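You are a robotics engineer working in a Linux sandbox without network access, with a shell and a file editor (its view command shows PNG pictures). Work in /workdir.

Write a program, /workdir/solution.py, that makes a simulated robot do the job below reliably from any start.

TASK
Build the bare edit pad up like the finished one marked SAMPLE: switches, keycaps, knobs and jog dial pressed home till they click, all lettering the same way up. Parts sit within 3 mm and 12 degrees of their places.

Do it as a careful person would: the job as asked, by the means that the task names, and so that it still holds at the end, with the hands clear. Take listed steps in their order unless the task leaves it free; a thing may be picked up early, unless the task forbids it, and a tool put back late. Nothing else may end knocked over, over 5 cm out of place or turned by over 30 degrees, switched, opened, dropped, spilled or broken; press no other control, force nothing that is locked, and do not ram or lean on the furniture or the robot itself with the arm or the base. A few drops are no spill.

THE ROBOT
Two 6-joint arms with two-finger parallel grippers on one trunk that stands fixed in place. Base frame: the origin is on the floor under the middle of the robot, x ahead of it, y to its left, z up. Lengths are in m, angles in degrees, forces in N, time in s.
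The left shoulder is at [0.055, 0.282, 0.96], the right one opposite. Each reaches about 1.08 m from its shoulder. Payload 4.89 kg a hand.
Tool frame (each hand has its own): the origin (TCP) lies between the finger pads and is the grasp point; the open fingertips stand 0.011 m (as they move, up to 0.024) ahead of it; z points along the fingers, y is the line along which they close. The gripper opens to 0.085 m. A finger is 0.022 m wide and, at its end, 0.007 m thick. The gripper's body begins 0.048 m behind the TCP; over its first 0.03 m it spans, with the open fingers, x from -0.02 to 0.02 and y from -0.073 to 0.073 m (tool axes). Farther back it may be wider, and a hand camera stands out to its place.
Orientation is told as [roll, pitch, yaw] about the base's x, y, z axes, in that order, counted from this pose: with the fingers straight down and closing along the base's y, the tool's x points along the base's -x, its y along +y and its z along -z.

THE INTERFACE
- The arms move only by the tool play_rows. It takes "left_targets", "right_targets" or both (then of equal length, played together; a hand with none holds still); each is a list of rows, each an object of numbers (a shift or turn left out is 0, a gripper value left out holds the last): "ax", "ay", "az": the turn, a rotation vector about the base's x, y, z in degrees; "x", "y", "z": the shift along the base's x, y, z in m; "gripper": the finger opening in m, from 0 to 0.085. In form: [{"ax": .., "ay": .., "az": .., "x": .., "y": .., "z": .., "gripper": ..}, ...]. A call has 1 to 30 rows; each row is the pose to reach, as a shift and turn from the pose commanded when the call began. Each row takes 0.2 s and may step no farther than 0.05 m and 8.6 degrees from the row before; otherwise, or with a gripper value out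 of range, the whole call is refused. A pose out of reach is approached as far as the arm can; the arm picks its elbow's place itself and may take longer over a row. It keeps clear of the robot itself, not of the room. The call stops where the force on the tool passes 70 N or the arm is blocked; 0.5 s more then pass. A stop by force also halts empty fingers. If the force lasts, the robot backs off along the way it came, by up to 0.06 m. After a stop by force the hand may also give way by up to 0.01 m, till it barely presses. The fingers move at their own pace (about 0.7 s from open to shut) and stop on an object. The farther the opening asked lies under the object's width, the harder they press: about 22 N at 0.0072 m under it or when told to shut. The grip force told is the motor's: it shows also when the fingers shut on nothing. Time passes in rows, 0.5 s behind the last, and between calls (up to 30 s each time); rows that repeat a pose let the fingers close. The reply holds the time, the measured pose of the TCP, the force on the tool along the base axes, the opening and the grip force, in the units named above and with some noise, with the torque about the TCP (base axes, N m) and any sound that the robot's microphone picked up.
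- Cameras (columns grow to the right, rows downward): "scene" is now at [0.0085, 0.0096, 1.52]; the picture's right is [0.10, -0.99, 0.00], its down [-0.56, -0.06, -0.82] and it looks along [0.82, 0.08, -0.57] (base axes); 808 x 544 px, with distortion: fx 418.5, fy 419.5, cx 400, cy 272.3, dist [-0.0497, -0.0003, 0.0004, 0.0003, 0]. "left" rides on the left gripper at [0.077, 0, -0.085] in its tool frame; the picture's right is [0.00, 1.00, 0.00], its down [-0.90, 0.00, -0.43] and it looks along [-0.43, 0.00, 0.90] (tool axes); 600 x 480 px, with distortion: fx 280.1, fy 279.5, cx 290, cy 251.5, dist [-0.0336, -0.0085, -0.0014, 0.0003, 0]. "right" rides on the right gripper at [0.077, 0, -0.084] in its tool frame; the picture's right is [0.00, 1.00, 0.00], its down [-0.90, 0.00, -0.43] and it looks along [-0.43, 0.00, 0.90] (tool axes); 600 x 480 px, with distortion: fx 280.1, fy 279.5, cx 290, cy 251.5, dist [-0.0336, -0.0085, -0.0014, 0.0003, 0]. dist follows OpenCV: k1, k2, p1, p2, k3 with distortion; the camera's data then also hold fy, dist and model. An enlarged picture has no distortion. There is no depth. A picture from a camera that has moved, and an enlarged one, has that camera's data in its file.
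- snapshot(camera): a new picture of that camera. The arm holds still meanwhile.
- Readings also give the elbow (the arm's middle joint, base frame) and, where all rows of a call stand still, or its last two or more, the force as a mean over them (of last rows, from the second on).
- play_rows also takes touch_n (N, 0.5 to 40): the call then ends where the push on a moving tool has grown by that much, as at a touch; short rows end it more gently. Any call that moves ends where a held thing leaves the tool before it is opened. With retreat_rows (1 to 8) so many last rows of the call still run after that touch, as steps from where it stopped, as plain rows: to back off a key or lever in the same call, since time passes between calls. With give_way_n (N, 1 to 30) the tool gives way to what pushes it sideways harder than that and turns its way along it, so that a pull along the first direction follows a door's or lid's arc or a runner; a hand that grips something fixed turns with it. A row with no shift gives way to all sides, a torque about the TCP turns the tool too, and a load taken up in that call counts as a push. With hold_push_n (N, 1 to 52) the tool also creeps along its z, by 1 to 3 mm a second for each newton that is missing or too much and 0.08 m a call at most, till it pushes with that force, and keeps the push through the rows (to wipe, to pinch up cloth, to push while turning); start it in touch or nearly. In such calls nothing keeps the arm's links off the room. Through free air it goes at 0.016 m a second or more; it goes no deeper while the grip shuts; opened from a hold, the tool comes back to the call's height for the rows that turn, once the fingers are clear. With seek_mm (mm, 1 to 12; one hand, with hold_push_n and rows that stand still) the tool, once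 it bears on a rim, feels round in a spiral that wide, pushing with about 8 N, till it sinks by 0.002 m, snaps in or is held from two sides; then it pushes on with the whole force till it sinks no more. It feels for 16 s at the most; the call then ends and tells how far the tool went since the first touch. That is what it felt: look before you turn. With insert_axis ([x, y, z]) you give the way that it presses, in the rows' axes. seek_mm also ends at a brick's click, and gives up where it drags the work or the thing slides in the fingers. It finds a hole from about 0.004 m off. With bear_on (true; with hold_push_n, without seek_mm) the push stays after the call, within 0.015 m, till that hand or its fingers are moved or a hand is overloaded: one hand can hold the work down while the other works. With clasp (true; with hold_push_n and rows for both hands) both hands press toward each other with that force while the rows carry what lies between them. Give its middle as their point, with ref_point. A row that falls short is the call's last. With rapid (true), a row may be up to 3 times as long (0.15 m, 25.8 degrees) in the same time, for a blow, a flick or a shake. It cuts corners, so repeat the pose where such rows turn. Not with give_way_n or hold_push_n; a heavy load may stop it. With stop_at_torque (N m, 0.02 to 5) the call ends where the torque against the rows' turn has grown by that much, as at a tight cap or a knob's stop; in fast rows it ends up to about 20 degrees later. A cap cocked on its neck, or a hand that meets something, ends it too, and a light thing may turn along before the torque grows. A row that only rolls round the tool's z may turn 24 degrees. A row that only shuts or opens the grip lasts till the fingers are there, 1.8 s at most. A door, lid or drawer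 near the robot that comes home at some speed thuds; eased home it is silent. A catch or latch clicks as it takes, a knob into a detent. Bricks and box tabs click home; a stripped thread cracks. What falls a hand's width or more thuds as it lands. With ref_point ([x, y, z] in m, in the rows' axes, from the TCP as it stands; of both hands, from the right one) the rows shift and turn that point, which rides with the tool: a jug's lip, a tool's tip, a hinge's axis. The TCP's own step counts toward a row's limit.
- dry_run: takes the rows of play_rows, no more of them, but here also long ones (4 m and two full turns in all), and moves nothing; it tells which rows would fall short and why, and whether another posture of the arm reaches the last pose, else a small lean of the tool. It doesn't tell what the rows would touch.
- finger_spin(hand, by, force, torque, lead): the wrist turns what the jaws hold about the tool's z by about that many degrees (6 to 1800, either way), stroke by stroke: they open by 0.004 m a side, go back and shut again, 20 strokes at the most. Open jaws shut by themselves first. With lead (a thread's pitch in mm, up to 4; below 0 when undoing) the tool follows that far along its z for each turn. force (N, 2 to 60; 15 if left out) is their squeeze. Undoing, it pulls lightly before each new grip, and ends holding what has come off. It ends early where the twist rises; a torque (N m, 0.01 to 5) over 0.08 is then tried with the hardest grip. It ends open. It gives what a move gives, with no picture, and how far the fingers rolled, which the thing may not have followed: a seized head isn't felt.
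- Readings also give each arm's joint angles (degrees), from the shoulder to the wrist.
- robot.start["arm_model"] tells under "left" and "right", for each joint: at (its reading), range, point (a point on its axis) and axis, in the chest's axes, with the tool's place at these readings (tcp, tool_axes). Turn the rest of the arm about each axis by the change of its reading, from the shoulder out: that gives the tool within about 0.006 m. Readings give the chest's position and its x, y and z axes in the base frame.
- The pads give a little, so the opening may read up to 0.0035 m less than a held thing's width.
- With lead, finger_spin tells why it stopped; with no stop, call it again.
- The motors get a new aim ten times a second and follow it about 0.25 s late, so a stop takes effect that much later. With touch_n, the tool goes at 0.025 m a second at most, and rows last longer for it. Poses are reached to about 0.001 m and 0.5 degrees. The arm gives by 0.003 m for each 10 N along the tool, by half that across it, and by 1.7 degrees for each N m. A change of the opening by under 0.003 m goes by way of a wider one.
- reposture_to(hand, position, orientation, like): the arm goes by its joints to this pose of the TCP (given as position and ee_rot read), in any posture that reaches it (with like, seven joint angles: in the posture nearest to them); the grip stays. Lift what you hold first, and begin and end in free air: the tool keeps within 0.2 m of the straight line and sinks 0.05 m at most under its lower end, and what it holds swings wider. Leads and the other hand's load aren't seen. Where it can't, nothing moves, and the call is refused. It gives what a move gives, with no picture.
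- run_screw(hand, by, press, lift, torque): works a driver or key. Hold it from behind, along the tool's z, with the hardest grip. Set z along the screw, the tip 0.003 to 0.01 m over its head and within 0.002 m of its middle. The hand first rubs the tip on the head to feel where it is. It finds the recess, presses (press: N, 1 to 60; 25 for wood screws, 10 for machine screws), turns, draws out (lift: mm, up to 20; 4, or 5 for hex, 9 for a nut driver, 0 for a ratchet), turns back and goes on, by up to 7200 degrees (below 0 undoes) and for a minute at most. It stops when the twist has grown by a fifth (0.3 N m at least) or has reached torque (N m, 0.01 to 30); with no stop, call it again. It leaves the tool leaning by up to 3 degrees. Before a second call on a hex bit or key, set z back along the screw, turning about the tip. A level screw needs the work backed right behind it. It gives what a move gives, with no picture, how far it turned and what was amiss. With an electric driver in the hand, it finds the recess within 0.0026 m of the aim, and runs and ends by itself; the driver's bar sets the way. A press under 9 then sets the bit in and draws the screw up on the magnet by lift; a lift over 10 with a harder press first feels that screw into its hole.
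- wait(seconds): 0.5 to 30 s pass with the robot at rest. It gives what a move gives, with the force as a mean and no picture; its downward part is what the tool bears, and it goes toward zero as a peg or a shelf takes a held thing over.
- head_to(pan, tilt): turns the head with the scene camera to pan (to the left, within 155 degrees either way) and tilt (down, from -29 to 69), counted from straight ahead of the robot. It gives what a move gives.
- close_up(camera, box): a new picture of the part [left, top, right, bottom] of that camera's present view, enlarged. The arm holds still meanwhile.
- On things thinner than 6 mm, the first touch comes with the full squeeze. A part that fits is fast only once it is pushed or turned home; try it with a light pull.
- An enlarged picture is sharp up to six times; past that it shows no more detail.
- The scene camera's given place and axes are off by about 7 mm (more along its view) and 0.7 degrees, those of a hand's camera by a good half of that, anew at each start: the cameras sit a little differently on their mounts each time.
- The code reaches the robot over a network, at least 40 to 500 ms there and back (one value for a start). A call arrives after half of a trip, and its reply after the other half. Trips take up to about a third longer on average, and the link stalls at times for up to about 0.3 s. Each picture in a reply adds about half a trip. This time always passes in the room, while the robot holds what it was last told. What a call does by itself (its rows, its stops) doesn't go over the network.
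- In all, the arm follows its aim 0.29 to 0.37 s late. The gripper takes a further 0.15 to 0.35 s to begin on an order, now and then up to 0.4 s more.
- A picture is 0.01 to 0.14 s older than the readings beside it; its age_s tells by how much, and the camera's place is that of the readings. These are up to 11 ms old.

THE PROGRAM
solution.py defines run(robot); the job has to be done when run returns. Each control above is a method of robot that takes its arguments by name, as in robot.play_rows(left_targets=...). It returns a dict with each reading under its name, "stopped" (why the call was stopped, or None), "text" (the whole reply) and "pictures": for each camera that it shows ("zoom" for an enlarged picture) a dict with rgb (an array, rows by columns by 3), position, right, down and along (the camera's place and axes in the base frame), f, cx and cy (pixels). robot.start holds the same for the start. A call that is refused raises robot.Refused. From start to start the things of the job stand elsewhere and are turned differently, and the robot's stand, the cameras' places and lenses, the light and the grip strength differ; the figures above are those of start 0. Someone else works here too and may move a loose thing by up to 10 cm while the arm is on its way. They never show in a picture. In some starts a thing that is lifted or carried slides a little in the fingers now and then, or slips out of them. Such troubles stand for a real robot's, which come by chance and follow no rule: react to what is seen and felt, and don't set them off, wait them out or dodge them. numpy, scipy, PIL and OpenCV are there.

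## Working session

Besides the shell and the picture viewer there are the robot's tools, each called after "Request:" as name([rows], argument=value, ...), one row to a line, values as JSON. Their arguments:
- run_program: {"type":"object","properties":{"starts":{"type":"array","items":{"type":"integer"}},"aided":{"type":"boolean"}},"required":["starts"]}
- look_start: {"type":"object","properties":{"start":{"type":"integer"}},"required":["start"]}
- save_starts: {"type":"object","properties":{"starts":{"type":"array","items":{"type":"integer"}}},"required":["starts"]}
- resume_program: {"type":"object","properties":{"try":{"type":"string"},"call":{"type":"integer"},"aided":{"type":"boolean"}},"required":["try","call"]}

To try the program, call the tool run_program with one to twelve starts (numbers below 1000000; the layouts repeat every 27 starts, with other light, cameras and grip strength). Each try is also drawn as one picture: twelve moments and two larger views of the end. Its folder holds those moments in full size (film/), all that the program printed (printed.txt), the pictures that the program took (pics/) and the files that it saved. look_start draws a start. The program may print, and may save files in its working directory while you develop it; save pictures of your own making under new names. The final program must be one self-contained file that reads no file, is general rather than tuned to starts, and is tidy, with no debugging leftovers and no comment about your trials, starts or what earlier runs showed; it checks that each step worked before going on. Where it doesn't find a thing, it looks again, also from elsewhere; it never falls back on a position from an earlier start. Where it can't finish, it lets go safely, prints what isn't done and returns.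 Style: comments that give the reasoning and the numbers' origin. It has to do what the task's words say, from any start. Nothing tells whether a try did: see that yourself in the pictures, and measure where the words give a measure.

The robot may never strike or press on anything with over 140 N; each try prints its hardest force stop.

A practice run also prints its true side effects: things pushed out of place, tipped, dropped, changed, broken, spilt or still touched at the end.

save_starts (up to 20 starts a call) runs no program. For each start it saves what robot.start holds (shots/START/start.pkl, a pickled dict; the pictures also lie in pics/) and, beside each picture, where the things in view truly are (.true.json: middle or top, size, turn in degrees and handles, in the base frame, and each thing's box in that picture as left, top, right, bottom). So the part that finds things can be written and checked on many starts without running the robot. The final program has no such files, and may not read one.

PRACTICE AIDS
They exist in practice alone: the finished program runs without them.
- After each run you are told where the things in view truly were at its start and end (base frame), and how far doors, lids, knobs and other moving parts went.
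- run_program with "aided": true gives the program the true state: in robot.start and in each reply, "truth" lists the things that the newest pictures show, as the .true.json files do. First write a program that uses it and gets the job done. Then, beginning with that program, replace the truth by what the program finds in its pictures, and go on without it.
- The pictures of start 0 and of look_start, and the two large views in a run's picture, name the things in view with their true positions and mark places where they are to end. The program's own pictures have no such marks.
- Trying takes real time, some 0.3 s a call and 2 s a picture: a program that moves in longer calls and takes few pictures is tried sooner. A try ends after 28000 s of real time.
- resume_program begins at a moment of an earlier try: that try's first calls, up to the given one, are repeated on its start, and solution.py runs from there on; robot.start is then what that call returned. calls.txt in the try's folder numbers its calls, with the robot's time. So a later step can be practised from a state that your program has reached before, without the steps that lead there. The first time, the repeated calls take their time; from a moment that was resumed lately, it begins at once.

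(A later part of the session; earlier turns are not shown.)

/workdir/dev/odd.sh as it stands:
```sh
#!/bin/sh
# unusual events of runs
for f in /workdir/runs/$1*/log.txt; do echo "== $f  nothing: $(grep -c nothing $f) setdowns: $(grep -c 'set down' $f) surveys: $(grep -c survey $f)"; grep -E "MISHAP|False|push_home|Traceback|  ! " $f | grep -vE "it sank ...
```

```bash
cd /workdir; grep -h " pad " runs/015*/log.txt | awk '$6<0.63' | cut -c1-150; echo; awk '$1>=445 && $1<=460' /tmp/mock1/log.txt | cut -c1-200; echo; awk '$1>=270 && $1<=292' /tmp/mock2/log.txt | cut -c1-200; echo; awk '$1>=707 && $1<=760' /tmp/mock2/log.txt | cut -c1-220
```

```text
 229   266     pad 229 False 0.30 moved [0. 0. 0.] 0.00 cpu 0.4
 229   266     pad 229 False 0.30 moved [0. 0. 0.] 0.00 cpu 8.3
 818  1255 END pad [860.3   0.  804.4] yaw 55.8 tilt 0.0 real 925 cpu 81
1306  1918 END pad [794.6  -0.2 804.6] yaw -89.6 tilt 0.0 real 1372 cpu 203
 313   388     pad 313 True 0.62 moved [-1.1  0.3  0. ] 0.02 cpu 0.2
 393   489     pad 393 True 0.60 moved [-1.5  0.7  0. ] 0.15 cpu 0.5
 615   768     pad 615 True 0.62 moved [1.7 1.7 0. ] -0.57 cpu 0.5

 447   375     settle [0. 0. 0.] -> [0. 0. 0.] 0 rot [-0.  0.  0.]
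 448   376     settle [0. 0. 0.] -> [0. 0. 0.] 0 rot [-0.  0.  0.]
 450   378   picked green keycap gap 17.8
 453   384     pad 453 True 0.76 moved [-0.  0.  0.] -0.06 cpu 0.7
 454   385     settle [0. 0. 0.] -> [0. 0. 0.] 0 rot [ 0. -0.  0.]
 456   385 MISHAP it has slid in the fingers
 456   385     held green keycap 456 0.55 0.55 [0. 0. 0.] gap 17.8

 275   244   nothing switch [750.1 103.4 787. ]
 283   248   id switch [279, 283] [741.   35.9 790.4] -> switch q 0.76 [744.7  36.2 787.8] yaw -142.5 tilt 90.0 cpu 2.6
 283   248   grasp switch cost 6.7 left DESK tilt 22  w 15.6 slant 35 lean 55 tip [-0.   0.   5.2] stretch 0.629 roll 63 clash 0.4 cpu 0.5
 287   252     settle [0. 0. 0.] -> [0. 0. 0.] 0 rot [-0.  0.  0.]
 288   253     settle [0. 0. 0.] -> [0. 0. 0.] 0 rot [-0.  0.  0.]
 289   253 MOCK hits switch -1.1
 290   255   picked switch gap 15.6

 707   649 MOCK drop red keycap [768.4 -31.5 791.3] yaw 52.5 tilt 180.0
 707   650    ! play_rows left the tool []
 707   650 MISHAP the arm didn't arrive: left the tool
 718   659   id red keycap [714, 718] [815.6 113.  791.6] -> white keycap q 0.40 [818.8 109.8 791.3] yaw 179.8 tilt 180.0 cpu 6.0 0.19 0.35 0.07 0.34
 718   659   nothing red keycap [814.1 111.5 804.4]
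 726   664   id red keycap [722, 726] [768.4 -31.5 788.6] -> red keycap q 0.98 [768.4 -31.6 791.3] yaw -127.5 tilt 180.0 cpu 0.7 0.13 0.13 0.13 0.07
 726   664   grasp red keycap cost 13.0 left DESK tilt 100  w 17.8 slant 25 lean 155 tip [ 2.2 -0.   2.6] stretch 0.753 roll -113 clash 11.4 cpu 0.7
 730   667 MOCK hits pad -4.0
 730   668     settle [0. 0. 0.] -> [0. 0. 0.] 0 rot [0. 0. 0.]
 731   668 MOCK hits pad -10.6
 731   669     settle [0. 0. 0.] -> [0. 0. 0.] 0 rot [0. 0. 0.]
 732   669 MOCK hits pad -10.6
 732   669 MOCK hits pad -7.7
 733   671   picked red keycap gap 17.8
 737   677   set down [750.1   7.3 791.1]
 745   682   id red keycap [741, 745] [750.1   7.3 788.6] -> red keycap q 0.95 [745.4   4.5 790.2] yaw -149.9 tilt 105.0 cpu 0.7 0.34 0.11 0.43 0.12
 745   682   grasp red keycap cost 7.6 left DESK tilt 32  w 17.8 slant 30 lean 75 tip [1.9 0.  2.2] stretch 0.777 roll 41 clash 0.0 cpu 0.5
 749   689     settle [0. 0. 0.] -> [0. 0. 0.] 0 rot [0. 0. 0.]
 750   690     settle [0. 0. 0.] -> [0. 0. 0.] 0 rot [0. 0. 0.]
 752   692   picked red keycap gap 17.8
 756   698   set down [750.1  55.3 791.9]
```

Request:
run_program(starts=[2,3,109,113,114,115,116,117,119,120])

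```text
start 2: the program ran to its end; ended at 1179 s after 791 calls; force stops 0; side effects: none; picture: runs/016_start2/film.png
truly, at the start (base frame, m): bare edit pad middle [0.795, 0.0, 0.798], turned -90.0 degrees; key switch middle [0.756, 0.119, 0.788], turned 13.0 degrees; rec keycap middle [0.746, -0.156, 0.786], turned -84.0 degrees; key switch middle [0.685, 0.066, 0.787], turned -51.0 degrees; play keycap middle [0.792, -0.429, 0.786], turned 119.0 degrees; key switch middle [0.679, 0.114, 0.787], turned 7.0 degrees; stop keycap middle [0.69, -0.31, 0.786], turned 156.0 degrees; key switch middle [0.67, 0.257, 0.787], turned -91.0 degrees; loop keycap middle [0.695, -0.149, 0.786], turned -147.0 degrees; key switch middle [0.878, -0.018, 0.787], turned -56.0 degrees; undo keycap middle [0.741, -0.34, 0.786], turned 57.0 degrees; key switch middle [0.881, 0.366, 0.787], turned -37.0 degrees; mark keycap middle [0.706, -0.075, 0.786], turned 120.0 degrees; key switch middle [0.884, 0.226, 0.787], turned 43.0 degrees; solo keycap middle [0.719, -0.2, 0.786], turned -77.0 degrees; key switch middle [0.825, 0.283, 0.787], turned -3.0 degrees
truly, at the end (base frame, m): bare edit pad middle [0.795, 0.0, 0.798], turned -90.0 degrees; key switch middle [0.775, 0.005, 0.807], turned 90.0 degrees; rec keycap middle [0.775, 0.074, 0.817], turned -90.0 degrees; key switch middle [0.815, 0.074, 0.807], turned -90.0 degrees; play keycap middle [0.775, 0.051, 0.817], turned -90.0 degrees; key switch middle [0.815, 0.051, 0.807], turned 89.0 degrees; stop keycap middle [0.775, 0.028, 0.817], turned -90.0 degrees; key switch middle [0.815, 0.028, 0.807], turned 180.0 degrees; loop keycap middle [0.775, 0.005, 0.817], turned -90.0 degrees; key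 switch middle [0.775, 0.028, 0.807], turned 0.0 degrees; undo keycap middle [0.815, 0.074, 0.817], turned -91.0 degrees; key switch middle [0.775, 0.051, 0.807], turned -90.0 degrees; mark keycap middle [0.815, 0.051, 0.817], turned -90.0 degrees; key switch middle [0.815, 0.005, 0.807], turned 90.0 degrees; solo keycap middle [0.815, 0.028, 0.817], turned -90.0 degrees; save keycap middle [0.815, 0.005, 0.817], turned -90.0 degrees
The pad is built up.

start 3: the program ran to its end; ended at 1132 s after 858 calls; force stops 0; side effects: none; picture: runs/016_start3/film.png
truly, at the start (base frame, m): bare edit pad middle [0.895, 0.2, 0.798], turned -90.0 degrees; key switch middle [0.786, 0.513, 0.787], turned -167.0 degrees; rec keycap middle [0.984, 0.224, 0.786], turned 61.0 degrees; key switch middle [0.976, 0.522, 0.787], turned -121.0 degrees; play keycap middle [0.829, 0.015, 0.786], turned 125.0 degrees; key switch middle [0.778, 0.151, 0.787], turned 29.0 degrees; stop keycap middle [0.838, -0.074, 0.786], turned -148.0 degrees; key switch middle [0.939, 0.373, 0.787], turned -118.0 degrees; loop keycap middle [0.78, 0.014, 0.786], turned -36.0 degrees; key switch middle [0.906, 0.323, 0.787], turned -165.0 degrees; undo keycap middle [0.769, -0.027, 0.786], turned 78.0 degrees; key switch middle [0.926, 0.414, 0.787], turned 180.0 degrees; mark keycap middle [0.887, -0.167, 0.786], turned 50.0 degrees; key switch middle [0.773, 0.437, 0.787], turned 36.0 degrees; solo keycap middle [0.816, 0.153, 0.786], turned -158.0 degrees; key switch middle [0.974, 0.338, 0.787], turned 176.0 degrees
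truly, at the end (base frame, m): bare edit pad middle [0.895, 0.2, 0.798], turned -90.0 degrees; rec keycap middle [0.875, 0.274, 0.817], turned -91.0 degrees; key switch middle [0.875, 0.274, 0.807], turned 180.0 degrees; play keycap middle [0.875, 0.251, 0.817], turned -90.0 degrees; stop keycap middle [0.875, 0.228, 0.817], turned -91.0 degrees; loop keycap middle [0.875, 0.205, 0.817], turned -90.0 degrees; undo keycap middle [0.915, 0.274, 0.817], turned -91.0 degrees; mark keycap middle [0.915, 0.251, 0.817], turned -90.0 degrees; solo keycap middle [0.915, 0.228, 0.817], turned -91.0 degrees; key switch middle [0.915, 0.274, 0.807], turned 179.0 degrees; save keycap middle [0.915, 0.205, 0.817], turned -90.0 degrees; small pad knob middle [0.924, 0.164, 0.814], turned -167.0 degrees; small pad knob middle [0.924, 0.126, 0.814], turned -47.0 degrees; jog dial middle [0.878, 0.145, 0.814], turned 68.0 degrees; b two piano key middle [0.637, -0.542, 0.67], turned to -0.0 degrees (shut 0.0, open 3.0); c three piano key middle [0.638, -0.561, 0.67], turned to -0.0 degrees (shut 0.0, open 3.0)
truly, parts that move: b two piano key turns from 0 (shut) to 3 (open) degrees: -0 at the start, -0 to -0 on the way, -0 at the end; c three piano key turns from 0 (shut) to 3 (open) degrees: -0 at the start, -0 to -0 on the way, -0 at the end
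The pad is built up.

start 109: the program ran to its end; ended at 967 s after 798 calls; force stops 0; side effects: none; picture: runs/016_start109/film.png
truly, at the start (base frame, m): bare edit pad middle [0.795, 0.1, 0.798], turned -90.0 degrees; key switch middle [0.71, 0.091, 0.787], turned -81.0 degrees; rec keycap middle [0.688, 0.199, 0.786], turned -14.0 degrees; key switch middle [0.715, 0.143, 0.787], turned 170.0 degrees; play keycap middle [0.717, -0.074, 0.786], turned -14.0 degrees; key switch middle [0.692, 0.259, 0.787], turned 11.0 degrees; stop keycap middle [0.771, -0.058, 0.786], turned 27.0 degrees; key switch middle [0.678, 0.391, 0.787], turned 29.0 degrees; loop keycap middle [0.69, -0.03, 0.786], turned -77.0 degrees; key switch middle [0.661, 0.097, 0.787], turned -129.0 degrees; undo keycap middle [0.751, -0.247, 0.786], turned 97.0 degrees; key switch middle [0.874, 0.17, 0.787], turned -152.0 degrees; mark keycap middle [0.716, 0.011, 0.786], turned 123.0 degrees; key switch middle [0.865, 0.351, 0.787], turned 93.0 degrees; solo keycap middle [0.693, 0.048, 0.786], turned -91.0 degrees; key switch middle [0.746, 0.469, 0.787], turned -166.0 degrees
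truly, at the end (base frame, m): bare edit pad middle [0.795, 0.1, 0.798], turned -90.0 degrees; key switch middle [0.815, 0.174, 0.807], turned -91.0 degrees; rec keycap middle [0.775, 0.174, 0.817], turned -90.0 degrees; key switch middle [0.815, 0.151, 0.807], turned 90.0 degrees; play keycap middle [0.775, 0.151, 0.817], turned -90.0 degrees; stop keycap middle [0.775, 0.128, 0.817], turned -90.0 degrees; key switch middle [0.775, 0.174, 0.807], turned 0.0 degrees; loop keycap middle [0.775, 0.105, 0.817], turned -90.0 degrees; undo keycap middle [0.815, 0.174, 0.817], turned -91.0 degrees; key switch middle [0.775, 0.105, 0.807], turned 180.0 degrees; mark keycap middle [0.815, 0.151, 0.817], turned -90.0 degrees; key switch middle [0.815, 0.128, 0.807], turned 0.0 degrees; solo keycap middle [0.815, 0.128, 0.817], turned -90.0 degrees; key switch middle [0.815, 0.105, 0.807], turned 90.0 degrees; save keycap middle [0.815, 0.105, 0.817], turned -91.0 degrees; small pad knob middle [0.824, 0.026, 0.814], turned -137.0 degrees
The pad is built up.

start 113: the program ran to its end; ended at 1315 s after 886 calls; force stops 0; side effects: none; picture: runs/016_start113/film.png
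truly, at the start (base frame, m): bare edit pad middle [0.845, 0.1, 0.798], turned -90.0 degrees; key switch middle [0.76, 0.196, 0.787], turned -84.0 degrees; rec keycap middle [0.807, -0.075, 0.786], turned -166.0 degrees; key switch middle [0.756, 0.062, 0.787], turned -38.0 degrees; play keycap middle [0.79, -0.21, 0.786], turned 146.0 degrees; key switch middle [0.917, 0.297, 0.787], turned 14.0 degrees; stop keycap middle [0.75, 0.019, 0.786], turned -132.0 degrees; key switch middle [0.947, -0.008, 0.787], turned 142.0 degrees; loop keycap middle [0.767, -0.033, 0.786], turned -138.0 degrees; key switch middle [0.842, 0.404, 0.787], turned 63.0 degrees; undo keycap middle [0.743, -0.215, 0.786], turned -173.0 degrees; key switch middle [0.885, 0.294, 0.787], turned 176.0 degrees; mark keycap middle [0.957, 0.118, 0.786], turned 162.0 degrees; key switch middle [0.735, 0.416, 0.787], turned 173.0 degrees; solo keycap middle [0.716, -0.024, 0.786], turned 30.0 degrees; key switch middle [0.905, 0.238, 0.787], turned -19.0 degrees
truly, at the end (base frame, m): bare edit pad middle [0.844, 0.1, 0.798], turned -90.0 degrees; key switch middle [0.864, 0.174, 0.807], turned -90.0 degrees; rec keycap middle [0.824, 0.174, 0.817], turned -90.0 degrees; key switch middle [0.864, 0.151, 0.807], turned -90.0 degrees; play keycap middle [0.824, 0.151, 0.817], turned -90.0 degrees; stop keycap middle [0.824, 0.128, 0.817], turned -90.0 degrees; loop keycap middle [0.824, 0.105, 0.817], turned -90.0 degrees; undo keycap middle [0.864, 0.174, 0.817], turned -90.0 degrees; key switch middle [0.864, 0.105, 0.807], turned 91.0 degrees; mark keycap middle [0.864, 0.151, 0.817], turned -90.0 degrees; solo keycap middle [0.864, 0.128, 0.817], turned -90.0 degrees; key switch middle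 [0.864, 0.128, 0.807], turned -89.0 degrees; save keycap middle [0.864, 0.105, 0.817], turned -90.0 degrees; small pad knob middle [0.874, 0.064, 0.814], turned -127.0 degrees; small pad knob middle [0.874, 0.026, 0.814], turned -159.0 degrees; jog dial middle [0.828, 0.045, 0.814], turned -147.0 degrees
The pad is built up.

start 114: the program ran to its end; ended at 1395 s after 900 calls; force stops 0; side effects: none; picture: runs/016_start114/film.png
truly, at the start (base frame, m): bare edit pad middle [0.795, 0.1, 0.798], turned -90.0 degrees; key switch middle [0.891, 0.414, 0.787], turned -104.0 degrees; rec keycap middle [0.711, -0.073, 0.786], turned 83.0 degrees; key switch middle [0.695, 0.261, 0.787], turned -16.0 degrees; play keycap middle [0.871, -0.01, 0.786], turned -85.0 degrees; key switch middle [0.888, 0.131, 0.787], turned 6.0 degrees; stop keycap middle [0.667, -0.042, 0.786], turned 32.0 degrees; key switch middle [0.676, 0.211, 0.787], turned 179.0 degrees; loop keycap middle [0.694, 0.008, 0.786], turned -7.0 degrees; key switch middle [0.857, 0.23, 0.787], turned -53.0 degrees; undo keycap middle [0.817, 0.235, 0.786], turned -39.0 degrees; key switch middle [0.697, 0.418, 0.787], turned -10.0 degrees; mark keycap middle [0.732, -0.155, 0.786], turned -36.0 degrees; key switch middle [0.755, -0.049, 0.787], turned 76.0 degrees; solo keycap middle [0.669, -0.082, 0.786], turned 87.0 degrees; key switch middle [0.716, 0.195, 0.787], turned 61.0 degrees
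truly, at the end (base frame, m): bare edit pad middle [0.794, 0.1, 0.798], turned -90.0 degrees; key switch middle [0.814, 0.128, 0.807], turned -180.0 degrees; rec keycap middle [0.773, 0.174, 0.817], turned -89.0 degrees; play keycap middle [0.774, 0.151, 0.817], turned -89.0 degrees; key switch middle [0.814, 0.151, 0.807], turned 90.0 degrees; stop keycap middle [0.774, 0.128, 0.817], turned -90.0 degrees; key switch middle [0.774, 0.105, 0.807], turned 90.0 degrees; loop keycap middle [0.774, 0.105, 0.817], turned -90.0 degrees; key switch middle [0.814, 0.105, 0.807], turned 0.0 degrees; undo keycap middle [0.813, 0.174, 0.817], turned -89.0 degrees; key switch middle [0.773, 0.174, 0.807], turned 0.0 degrees; mark keycap middle [0.814, 0.151, 0.817], turned -89.0 degrees; solo keycap middle [0.814, 0.128, 0.817], turned -90.0 degrees; key switch middle [0.813, 0.174, 0.807], turned 90.0 degrees; save keycap middle [0.814, 0.105, 0.817], turned -89.0 degrees; small pad knob middle [0.823, 0.026, 0.814], turned 149.0 degrees
The pad is built up.

start 115: the program ran to its end; ended at 1008 s after 830 calls; force stops 0; side effects: none; picture: runs/016_start115/film.png
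truly, at the start (base frame, m): bare edit pad middle [0.845, 0.1, 0.798], turned -90.0 degrees; key switch middle [0.941, 0.058, 0.787], turned -122.0 degrees; rec keycap middle [0.943, 0.012, 0.786], turned -134.0 degrees; key switch middle [0.87, 0.331, 0.787], turned 31.0 degrees; play keycap middle [0.729, -0.152, 0.786], turned -70.0 degrees; key switch middle [0.929, 0.12, 0.787], turned -176.0 degrees; stop keycap middle [0.801, -0.16, 0.786], turned 63.0 degrees; key switch middle [0.73, 0.285, 0.787], turned -13.0 degrees; loop keycap middle [0.748, 0.028, 0.786], turned -117.0 degrees; key switch middle [0.929, 0.166, 0.787], turned 97.0 degrees; undo keycap middle [0.732, 0.099, 0.786], turned -17.0 degrees; key switch middle [0.829, 0.444, 0.787], turned 142.0 degrees; mark keycap middle [0.751, -0.013, 0.786], turned -63.0 degrees; key switch middle [0.761, 0.408, 0.787], turned -140.0 degrees; solo keycap middle [0.791, -0.055, 0.786], turned 9.0 degrees; key switch middle [0.764, 0.183, 0.787], turned 27.0 degrees
truly, at the end (base frame, m): bare edit pad middle [0.845, 0.1, 0.798], turned -90.0 degrees; key switch middle [0.865, 0.105, 0.807], turned 180.0 degrees; rec keycap middle [0.824, 0.174, 0.817], turned -90.0 degrees; key switch middle [0.864, 0.151, 0.807], turned 89.0 degrees; play keycap middle [0.824, 0.151, 0.817], turned -90.0 degrees; key switch middle [0.864, 0.128, 0.807], turned -90.0 degrees; stop keycap middle [0.824, 0.128, 0.817], turned -90.0 degrees; key switch middle [0.825, 0.105, 0.807], turned -90.0 degrees; loop keycap middle [0.825, 0.105, 0.817], turned -90.0 degrees; undo keycap middle [0.864, 0.174, 0.817], turned -90.0 degrees; mark keycap middle [0.864, 0.151, 0.817], turned -90.0 degrees; key switch middle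 [0.824, 0.174, 0.807], turned -180.0 degrees; solo keycap middle [0.864, 0.128, 0.817], turned -90.0 degrees; key switch middle [0.864, 0.174, 0.807], turned 0.0 degrees; save keycap middle [0.865, 0.105, 0.817], turned -90.0 degrees; small pad knob middle [0.874, 0.064, 0.814], turned 99.0 degrees
The pad is built up.

start 116: the program ran to its end; ended at 1213 s after 793 calls; force stops 0; side effects: none; picture: runs/016_start116/film.png
truly, at the start (base frame, m): bare edit pad middle [0.845, 0.15, 0.798], turned -90.0 degrees; key switch middle [0.905, 0.469, 0.787], turned 12.0 degrees; rec keycap middle [0.743, 0.136, 0.786], turned -165.0 degrees; key switch middle [0.801, -0.002, 0.787], turned 177.0 degrees; play keycap middle [0.78, -0.078, 0.786], turned -161.0 degrees; key switch middle [0.937, 0.084, 0.787], turned 42.0 degrees; stop keycap middle [0.769, -0.208, 0.786], turned -74.0 degrees; key switch middle [0.893, 0.362, 0.787], turned 119.0 degrees; loop keycap middle [0.764, -0.003, 0.786], turned 159.0 degrees; key switch middle [0.935, 0.264, 0.787], turned -117.0 degrees; undo keycap middle [0.737, -0.052, 0.786], turned 7.0 degrees; key switch middle [0.835, 0.486, 0.787], turned -110.0 degrees; mark keycap middle [0.767, 0.212, 0.786], turned 11.0 degrees; key switch middle [0.923, 0.409, 0.787], turned -50.0 degrees; solo keycap middle [0.759, 0.081, 0.786], turned 11.0 degrees; key switch middle [0.751, 0.452, 0.787], turned 131.0 degrees
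truly, at the end (base frame, m): bare edit pad middle [0.845, 0.15, 0.798], turned -90.0 degrees; key switch middle [0.825, 0.224, 0.807], turned 0.0 degrees; rec keycap middle [0.825, 0.224, 0.817], turned -90.0 degrees; play keycap middle [0.825, 0.201, 0.817], turned -90.0 degrees; key switch middle [0.865, 0.201, 0.807], turned 0.0 degrees; stop keycap middle [0.825, 0.178, 0.817], turned -90.0 degrees; key switch middle [0.865, 0.224, 0.807], turned 90.0 degrees; loop keycap middle [0.825, 0.155, 0.817], turned -90.0 degrees; key switch middle [0.865, 0.178, 0.807], turned -180.0 degrees; undo keycap middle [0.865, 0.224, 0.817], turned -90.0 degrees; mark keycap middle [0.865, 0.201, 0.817], turned -90.0 degrees; key switch middle [0.865, 0.155, 0.807], turned -1.0 degrees; solo keycap middle [0.865, 0.178, 0.817], turned -90.0 degrees; save keycap middle [0.865, 0.155, 0.817], turned -91.0 degrees; small pad knob middle [0.874, 0.114, 0.814], turned 121.0 degrees; small pad knob middle [0.874, 0.076, 0.814], turned -62.0 degrees
The pad is built up.

start 117: the program ran to its end; ended at 1363 s after 913 calls; force stops 0; side effects: none; picture: runs/016_start117/film.png
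truly, at the start (base frame, m): bare edit pad middle [0.795, 0.05, 0.798], turned -90.0 degrees; key switch middle [0.694, 0.048, 0.787], turned 133.0 degrees; rec keycap middle [0.889, -0.015, 0.786], turned -40.0 degrees; key switch middle [0.888, 0.283, 0.787], turned -90.0 degrees; play keycap middle [0.704, -0.203, 0.786], turned 37.0 degrees; key switch middle [0.852, 0.346, 0.787], turned -137.0 degrees; stop keycap middle [0.773, -0.231, 0.786], turned -74.0 degrees; key switch middle [0.688, -0.039, 0.787], turned -66.0 degrees; loop keycap middle [0.688, 0.105, 0.786], turned 101.0 degrees; key switch middle [0.698, 0.148, 0.787], turned 174.0 degrees; undo keycap middle [0.755, -0.306, 0.786], turned 15.0 degrees; key switch middle [0.709, 0.398, 0.787], turned -124.0 degrees; mark keycap middle [0.76, -0.188, 0.786], turned 6.0 degrees; key switch middle [0.85, 0.278, 0.787], turned -13.0 degrees; solo keycap middle [0.693, -0.11, 0.786], turned -124.0 degrees; key switch middle [0.757, -0.084, 0.787], turned 41.0 degrees
truly, at the end (base frame, m): bare edit pad middle [0.792, 0.053, 0.798], turned -89.0 degrees; key switch middle [0.811, 0.128, 0.807], turned -179.0 degrees; rec keycap middle [0.771, 0.127, 0.817], turned -89.0 degrees; play keycap middle [0.771, 0.104, 0.817], turned -89.0 degrees; key switch middle [0.771, 0.127, 0.807], turned -178.0 degrees; stop keycap middle [0.772, 0.081, 0.817], turned -89.0 degrees; key switch middle [0.811, 0.105, 0.807], turned -89.0 degrees; loop keycap middle [0.772, 0.058, 0.817], turned -89.0 degrees; key switch middle [0.772, 0.058, 0.807], turned 91.0 degrees; undo keycap middle [0.811, 0.128, 0.817], turned -89.0 degrees; key switch middle [0.812, 0.059, 0.807], turned -178.0 degrees; mark keycap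 middle [0.811, 0.105, 0.817], turned -90.0 degrees; solo keycap middle [0.812, 0.082, 0.817], turned -89.0 degrees; key switch middle [0.812, 0.082, 0.807], turned 2.0 degrees; save keycap middle [0.812, 0.059, 0.817], turned -88.0 degrees; small pad knob middle [0.823, -0.02, 0.814], turned -85.0 degrees
The pad is built up.

start 119: the program ran to its end; ended at 2294 s after 1748 calls; force stops 0; side effects: none; picture: runs/016_start119/film.png
truly, at the start (base frame, m): bare edit pad middle [0.895, 0.1, 0.798], turned -90.0 degrees; key switch middle [0.941, 0.432, 0.787], turned -179.0 degrees; rec keycap middle [0.824, -0.044, 0.786], turned -161.0 degrees; key switch middle [0.907, 0.295, 0.787], turned 108.0 degrees; play keycap middle [0.781, 0.125, 0.786], turned -83.0 degrees; key switch middle [0.899, 0.467, 0.787], turned 121.0 degrees; stop keycap middle [0.808, 0.009, 0.786], turned 30.0 degrees; key switch middle [0.992, 0.151, 0.787], turned -71.0 degrees; loop keycap middle [0.777, -0.052, 0.786], turned 142.0 degrees; key switch middle [0.98, 0.329, 0.787], turned 119.0 degrees; undo keycap middle [0.822, -0.108, 0.786], turned -58.0 degrees; key switch middle [0.857, 0.412, 0.787], turned 59.0 degrees; mark keycap middle [0.804, -0.207, 0.786], turned 59.0 degrees; key switch middle [0.905, 0.402, 0.787], turned 173.0 degrees; solo keycap middle [0.796, 0.164, 0.786], turned 63.0 degrees; key switch middle [0.989, 0.058, 0.787], turned -144.0 degrees
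truly, at the end (base frame, m): bare edit pad middle [0.895, 0.1, 0.798], turned -90.0 degrees; rec keycap middle [0.875, 0.174, 0.817], turned -90.0 degrees; key switch middle [0.915, 0.105, 0.807], turned -180.0 degrees; play keycap middle [0.875, 0.151, 0.817], turned -89.0 degrees; stop keycap middle [0.808, 0.009, 0.786], turned 30.0 degrees; loop keycap middle [0.875, 0.105, 0.817], turned -90.0 degrees; key switch middle [0.875, 0.105, 0.807], turned 180.0 degrees; undo keycap middle [0.915, 0.174, 0.817], turned -90.0 degrees; mark keycap middle [0.915, 0.151, 0.817], turned -90.0 degrees; solo keycap middle [0.915, 0.128, 0.817], turned -90.0 degrees; save keycap middle [0.915, 0.105, 0.817], turned -90.0 degrees; small pad knob middle [0.924, 0.026, 0.814], turned -82.0 degrees; small pad knob middle [0.924, 0.064, 0.814], turned 145.0 degrees; jog dial middle [0.878, 0.045, 0.814], turned 42.0 degrees; f two piano key middle [0.637, -0.567, 0.67], turned to -0.0 degrees (shut 0.0, open 3.0); e two piano key middle [0.638, -0.548, 0.67], turned to -0.0 degrees (shut 0.0, open 3.0)
truly, parts that move: monitor volume knob turns from -140 (shut) to 140 (open) degrees: 20 at the start, 20 to 20 on the way, 20 at the end; f two piano key turns from 0 (shut) to 3 (open) degrees: -0 at the start, -0 to -0 on the way, -0 at the end; e two piano key turns from 0 (shut) to 3 (open) degrees: -0 at the start, -0 to -0 on the way, -0 at the end; g two piano key turns from 0 (shut) to 3 (open) degrees: -0 at the start, -0 to -0 on the way, -0 at the end; test key slides from 0 (shut) to 2 (open) mm: -0 at the start, -0 to -0 on the way, -0 at the end
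Not done: switch, black keycap

start 120: the program ran to its end; ended at 1088 s after 781 calls; force stops 0; side effects: none; picture: runs/016_start120/film.png
truly, at the start (base frame, m): bare edit pad middle [0.795, 0.1, 0.798], turned -90.0 degrees; key switch middle [0.704, 0.201, 0.787], turned 170.0 degrees; rec keycap middle [0.71, 0.13, 0.786], turned -60.0 degrees; key switch middle [0.692, 0.262, 0.787], turned -173.0 degrees; play keycap middle [0.773, -0.308, 0.786], turned -174.0 degrees; key switch middle [0.725, 0.425, 0.787], turned -143.0 degrees; stop keycap middle [0.83, -0.295, 0.786], turned 93.0 degrees; key switch middle [0.881, 0.14, 0.787], turned 145.0 degrees; loop keycap middle [0.894, 0.206, 0.786], turned -21.0 degrees; key switch middle [0.671, 0.335, 0.787], turned -22.0 degrees; undo keycap middle [0.701, -0.011, 0.786], turned -22.0 degrees; key switch middle [0.874, 0.408, 0.787], turned 50.0 degrees; mark keycap middle [0.709, 0.078, 0.786], turned -171.0 degrees; key switch middle [0.704, 0.035, 0.787], turned 58.0 degrees; solo keycap middle [0.72, -0.05, 0.786], turned 102.0 degrees; key switch middle [0.892, 0.051, 0.787], turned -90.0 degrees
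truly, at the end (base frame, m): bare edit pad middle [0.795, 0.1, 0.798], turned -90.0 degrees; rec keycap middle [0.774, 0.174, 0.817], turned -89.0 degrees; key switch middle [0.775, 0.105, 0.807], turned 90.0 degrees; play keycap middle [0.774, 0.151, 0.817], turned -90.0 degrees; stop keycap middle [0.774, 0.128, 0.817], turned -89.0 degrees; loop keycap middle [0.775, 0.105, 0.817], turned -90.0 degrees; key switch middle [0.814, 0.128, 0.807], turned -90.0 degrees; undo keycap middle [0.814, 0.174, 0.817], turned -90.0 degrees; key switch middle [0.814, 0.105, 0.807], turned 90.0 degrees; mark keycap middle [0.814, 0.151, 0.817], turned -90.0 degrees; key switch middle [0.814, 0.151, 0.807], turned 0.0 degrees; solo keycap middle [0.814, 0.128, 0.817], turned -90.0 degrees; key switch middle [0.814, 0.174, 0.807], turned -90.0 degrees; save keycap middle [0.814, 0.105, 0.817], turned -90.0 degrees; small pad knob middle [0.824, 0.064, 0.814], turned 161.0 degrees; small pad knob middle [0.824, 0.026, 0.814], turned -153.0 degrees
The pad is built up.
```

```bash
cd /workdir; cp -r src dev/src_016; dev/odd.sh 016 | head -120
```

```text
== /workdir/runs/016_start109/log.txt  nothing: 9 setdowns: 1 surveys: 2
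 413   518 MISHAP the fingers met something
 548   680   push_home red keycap True
== /workdir/runs/016_start113/log.txt  nothing: 8 setdowns: 4 surveys: 2
 440   659   push_home blue keycap True
 531   794 MISHAP it has slid in the fingers
== /workdir/runs/016_start114/log.txt  nothing: 11 setdowns: 3 surveys: 2
 111   177    ! play_rows stopped in row 8 (left hand): the held thing left the tool; the comman []
 111   177 MISHAP the arm didn't arrive: stopped in row 8 (left hand): the held thing left the tool; the commanded pose is now the measured one
 419   654 MISHAP it has slid in the fingers
== /workdir/runs/016_start115/log.txt  nothing: 9 setdowns: 3 surveys: 2
 132   161 MISHAP it is no longer where it was
 474   575   push_home purple keycap True
== /workdir/runs/016_start116/log.txt  nothing: 7 setdowns: 2 surveys: 2
== /workdir/runs/016_start117/log.txt  nothing: 6 setdowns: 4 surveys: 2
  90   141    ! play_rows stopped in row 1 (left hand): the held thing left the tool; the comman []
  90   141 MISHAP it met something over its place
 484   731   press orange keycap False end [-3.4  3.3  1.2] 
 501   756   push_home orange keycap True
 627   953   push_home red keycap True
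 686  1041 MISHAP the fingers didn't close on its sides
== /workdir/runs/016_start119/log.txt  nothing: 21 setdowns: 4 surveys: 2
  71    95    ! play_rows stopped in row 2 (left hand): the held thing left the tool; the comman []
  71    95 MISHAP the arm didn't arrive: stopped in row 2 (left hand): the held thing left the tool; the commanded pose is now the measured one
 254   321    ! play_rows stopped in row 6 (left hand): the held thing left the tool; the comman []
 254   321 MISHAP the arm didn't arrive: stopped in row 6 (left hand): the held thing left the tool; the commanded pose is now the measured one
 409   512 MISHAP the fingers didn't close on its sides
 422   531 MISHAP the fingers met something
 435   551 MISHAP the fingers met something
 448   570 MISHAP the fingers met something
 461   590 MISHAP the fingers met something
 474   610 MISHAP the fingers met something
 487   630 MISHAP the fingers met something
 500   650 MISHAP the fingers met something
 513   669 MISHAP the fingers met something
 526   689 MISHAP the fingers met something
 527   690 SEAT 6 switch False
 551   720 MISHAP the fingers met something
 564   741 MISHAP the fingers met something
 577   760 MISHAP the fingers met something
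 590   780 MISHAP the fingers met something
 603   800 MISHAP the fingers met something
 616   817 MISHAP the fingers met something
 629   838 MISHAP the fingers met something
 642   859 MISHAP the fingers met something
 655   878 MISHAP the fingers met something
 668   896 MISHAP the fingers met something
 669   897 SEAT 7 switch False
1062  1386 MISHAP the fingers met something
1075  1405 MISHAP the fingers met something
1088  1425 MISHAP the fingers met something
1101  1448 MISHAP the fingers met something
1114  1467 MISHAP the fingers met something
1129  1490 MISHAP the fingers met something
1146  1512 MISHAP the fingers met something
1162  1534 MISHAP the fingers met something
1175  1554 MISHAP the fingers met something
1193  1584 MISHAP the fingers met something
1194  1585 SEAT 6 switch False
1218  1615 MISHAP the fingers met something
1241  1647 MISHAP the fingers didn't close on its sides
1254  1667 MISHAP the fingers met something
1267  1682 MISHAP the fingers met something
1280  1698 MISHAP the fingers met something
1293  1714 MISHAP the fingers met something
1306  1731 MISHAP the fingers met something
1319  1746 MISHAP the fingers met something
1332  1761 MISHAP the fingers met something
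1345  1777 MISHAP the fingers met something
1346  1778 SEAT 7 switch False
1400  1832 MISHAP the fingers met something
1413  1850 MISHAP the fingers met something
1426  1870 MISHAP the fingers met something
1442  1893    ! play_rows stopped in row 1 (left hand): the arm was blocked (forearm on somethin []
1444  1896    ! play_rows stopped in row 1 (left hand): the arm was blocked (forearm on somethin []
1447  1901 MISHAP the fingers didn't close on its sides
1460  1917 MISHAP the fingers met something
1477  1939    ! play_rows stopped in row 1 (left hand): the arm was blocked (forearm on somethin []
1479  1941    ! play_rows stopped in row 1 (left hand): the arm was blocked (forearm on somethin []
1482  1945 MISHAP the fingers didn't close on its sides
1500  1967    ! play_rows stopped in row 1 (left hand): the arm was blocked (forearm on somethin []
1502  1970    ! play_rows stopped in row 1 (left hand): the arm was blocked (forearm on somethin []
1505  1974 MISHAP the fingers didn't close on its sides
1518  1989 MISHAP the fingers met something
1531  2010 MISHAP the fingers met something
1550  2043    ! play_rows stopped in row 1 (left hand): the arm was blocked (forearm on somethin []
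1552  2046    ! play_rows stopped in row 1 (left hand): the arm was blocked (forearm on somethin []
1555  2050 MISHAP the fingers didn't close on its sides
1556  2051 SEAT 6 switch False
1580  2079 MISHAP the fingers met something
1597  2101    ! play_rows stopped in row 1 (left hand): the arm was blocked (forearm on somethin []
1599  2103    ! play_rows stopped in row 1 (left hand): the arm was blocked (forearm on somethin []
1602  2107 MISHAP the fingers didn't close on its sides
1615  2127 MISHAP the fingers met something
== /workdir/runs/016_start120/log.txt  nothing: 8 setdowns: 1 surveys: 2
== /workdir/runs/016_start2/log.txt  nothing: 8 setdowns: 2 surveys: 2
== /workdir/runs/016_start3/log.txt  nothing: 12 setdowns: 4 surveys: 2
 273   346 MISHAP it is no longer where it was
```

```bash
cd /workdir; awk '($1>=55 && $1<=110) || ($1>=240 && $1<=300) || ($1>=385 && $1<=465)' runs/016_start119/log.txt | grep -v settle | cut -c1-215; cat dev/load.py | grep -n "^def "
```

```text
  61    78   id switch [57, 61] [979.9 328.2 788. ] -> switch q 0.88 [980.2 329.5 780.6] yaw 29.1 tilt 0.0 cpu 1.5
  61    78   grasp switch cost 2.5 left seat  w 15.6 slant 6 lean 6 tip [2.  0.  7.5] stretch 0.798 roll 27 clash 0.0 cpu 0.4
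  70    94   picked switch gap 15.8
  71    95    ! play_rows stopped in row 2 (left hand): the held thing left the tool; the comman []
  71    95 MISHAP the arm didn't arrive: stopped in row 2 (left hand): the held thing left the tool; the commanded pose is now the measured one
  78   102   nothing switch [914.7 174.1 805. ]
  82   105   nothing switch [973.4 331.7 857. ]
  90   112   id switch [86, 90] [940.9 433.2 788. ] -> switch q 0.86 [941.2 432.5 780.6] yaw 0.7 tilt 0.0 cpu 1.7
  90   112   grasp switch cost 0.1 left seat  w 15.6 slant 0 lean 0 tip [0.  0.  6.4] stretch 0.777 roll -9 clash 0.0 cpu 0.4
 101   129   picked switch gap 15.7
 104   132     pad 104 True 0.82 moved [-0.1  0.   0. ] 0.36 cpu 0.3
 108   137     held switch 108 0.56 0.85 [ 0.5  0.2 -0. ] gap 15.7
 108   137     pad 108 True 0.94 moved [0.6 0.1 0. ] -0.04 cpu 0.1
 243   305   id switch [239, 243] [904.9 403.2 788. ] -> switch q 0.86 [904.3 402.4 780.6] yaw 83.1 tilt 0.0 cpu 1.4
 243   305   grasp switch cost 3.3 left seat  w 15.6 slant 6 lean 6 tip [-2.   0.   7.5] stretch 0.743 roll 73 clash 0.0 cpu 0.4
 253   319   picked switch gap 15.5
 254   321    ! play_rows stopped in row 6 (left hand): the held thing left the tool; the comman []
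 254   321 MISHAP the arm didn't arrive: stopped in row 6 (left hand): the held thing left the tool; the commanded pose is now the measured one
 265   330   id switch [261, 265] [913.2 128.8 806. ] -> switch q 0.83 [914.6 128.3 800.2] yaw 0.3 tilt 0.0 cpu 5.1
 266   330     pad 266 True 0.77 moved [-0.1  0.3  0. ] -0.13 cpu 0.7
 266   330   nothing switch [914.7 104.8 805. ]
 274   344   id switch [270, 274] [908.5 293.7 788. ] -> switch q 0.90 [908.2 293.4 780.6] yaw 21.0 tilt 0.0 cpu 1.3
 274   344   grasp switch cost 3.2 left seat  w 15.6 slant 6 lean 6 tip [-2.   0.   7.5] stretch 0.777 roll 20 clash 0.0 cpu 0.4
 286   359   picked switch gap 15.6
 289   363     pad 289 True 0.79 moved [ 0.2 -0.1  0. ] 0.11 cpu 0.5
 295   370     held switch 295 0.53 0.86 [0.4 0.2 0. ] gap 15.6
 295   370     pad 295 True 0.88 moved [-0.1 -0.2  0. ] 0.05 cpu 0.1
 298   374    ! play_rows stopped in row 9 (left hand): it sank and bears again, or is held from ['heard: snap']
 298   374   press switch True end [-0.  -0.1  0.3] : it sank and bears again, or is held from two 
 385   479   id switch [381, 385] [807.4  10.2 791. ] -> black keycap q 0.87 [807.    9.1 780.6] yaw 30.9 tilt 0.0 cpu 1.6 0.91 0.08 0.78 0.06
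 385   479   nothing switch [807.4   7.2 788.6]
 389   485   nothing switch [783.4 391.2 788.6]
 397   493   id switch [393, 397] [1081.9  209.7  788. ] -> switch q 0.90 [1081.4  210.6  780.6] yaw 44.4 tilt 0.0 cpu 1.5
 397   493   grasp switch cost 24.6 left DESK tilt 0 FREE w 22.1 slant 40 lean 40 tip [-1.4  1.4  8.6] stretch 0.787 roll 3 clash 2.2 cpu 0.4
 409   512 MISHAP the fingers didn't close on its sides
 418   523   id switch [414, 418] [1090.4  206.1  791. ] -> switch q 0.90 [1091.6  206.9  780.6] yaw 38.1 tilt 0.0 cpu 1.4
 418   523   grasp switch cost 24.1 left DESK tilt 0 FREE w 21.3 slant 40 lean 40 tip [-1.7  1.   8.6] stretch 0.805 roll 11 clash 9.2 cpu 0.3
 422   531    ! play_rows stopped in row 1 (left hand): the force on the tool changed by as much []
 422   531 MISHAP the fingers met something
 431   542   id switch [427, 431] [1091.6  206.9  788. ] -> switch q 0.90 [1091.6  207.   780.6] yaw 38.6 tilt 0.0 cpu 1.4
 431   542   grasp switch cost 24.1 left DESK tilt 0 FREE w 21.3 slant 40 lean 40 tip [-1.7  1.   8.6] stretch 0.806 roll 12 clash 9.2 cpu 0.4
 435   551    ! play_rows stopped in row 1 (left hand): the force on the tool changed by as much []
 435   551 MISHAP the fingers met something
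 444   562   id switch [440, 444] [1091.6  207.   788. ] -> switch q 0.90 [1091.6  207.1  780.6] yaw 38.1 tilt 0.0 cpu 1.4
 444   562   grasp switch cost 24.1 left DESK tilt 0 FREE w 21.3 slant 40 lean 40 tip [-1.7  1.   8.6] stretch 0.805 roll 12 clash 9.2 cpu 0.4
 448   570    ! play_rows stopped in row 1 (left hand): the force on the tool changed by as much []
 448   570 MISHAP the fingers met something
 457   582   id switch [453, 457] [1091.6  207.1  788. ] -> switch q 0.91 [1091.6  207.   780.6] yaw 38.3 tilt 0.0 cpu 1.4
 457   582   grasp switch cost 24.1 left DESK tilt 0 FREE w 21.3 slant 40 lean 40 tip [-1.7  1.   8.6] stretch 0.806 roll 12 clash 9.2 cpu 0.4
 461   590    ! play_rows stopped in row 1 (left hand): the force on the tool changed by as much []
 461   590 MISHAP the fingers met something
4:def draw(v,shape,pose,k=1.0,crop=None):
10:def sheet(ims,cols,name='a'):
14:def old_views(f):
29:def runinfo(run):
33:def getview(run,n):
37:def kind_of(run,name):
39:def cases(pattern):
44:def crop(v,p,w=.045,size=200,label=''):
48:def seats_at(run,v):
52:def logtext(run): return open(glob.glob(f'/workdir/runs/{run}/log.txt')[0]).read()
53:def places(pattern):
58:def all_kinds(run): return [SWITCH]+[kind_of(run,k) for k,_ in runinfo(run)['letters']]+[KNOB,DIAL]
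59:def pmap(f,items):
64:def replay(run,upto):
75:def deskpic(desk,label='',k=2):
80:def bench_at(run,n):
86:def found_at(run,n):
89:def reliefpic(rel,at,tool=None,gap=0,half=100,k=2,label=''):
```

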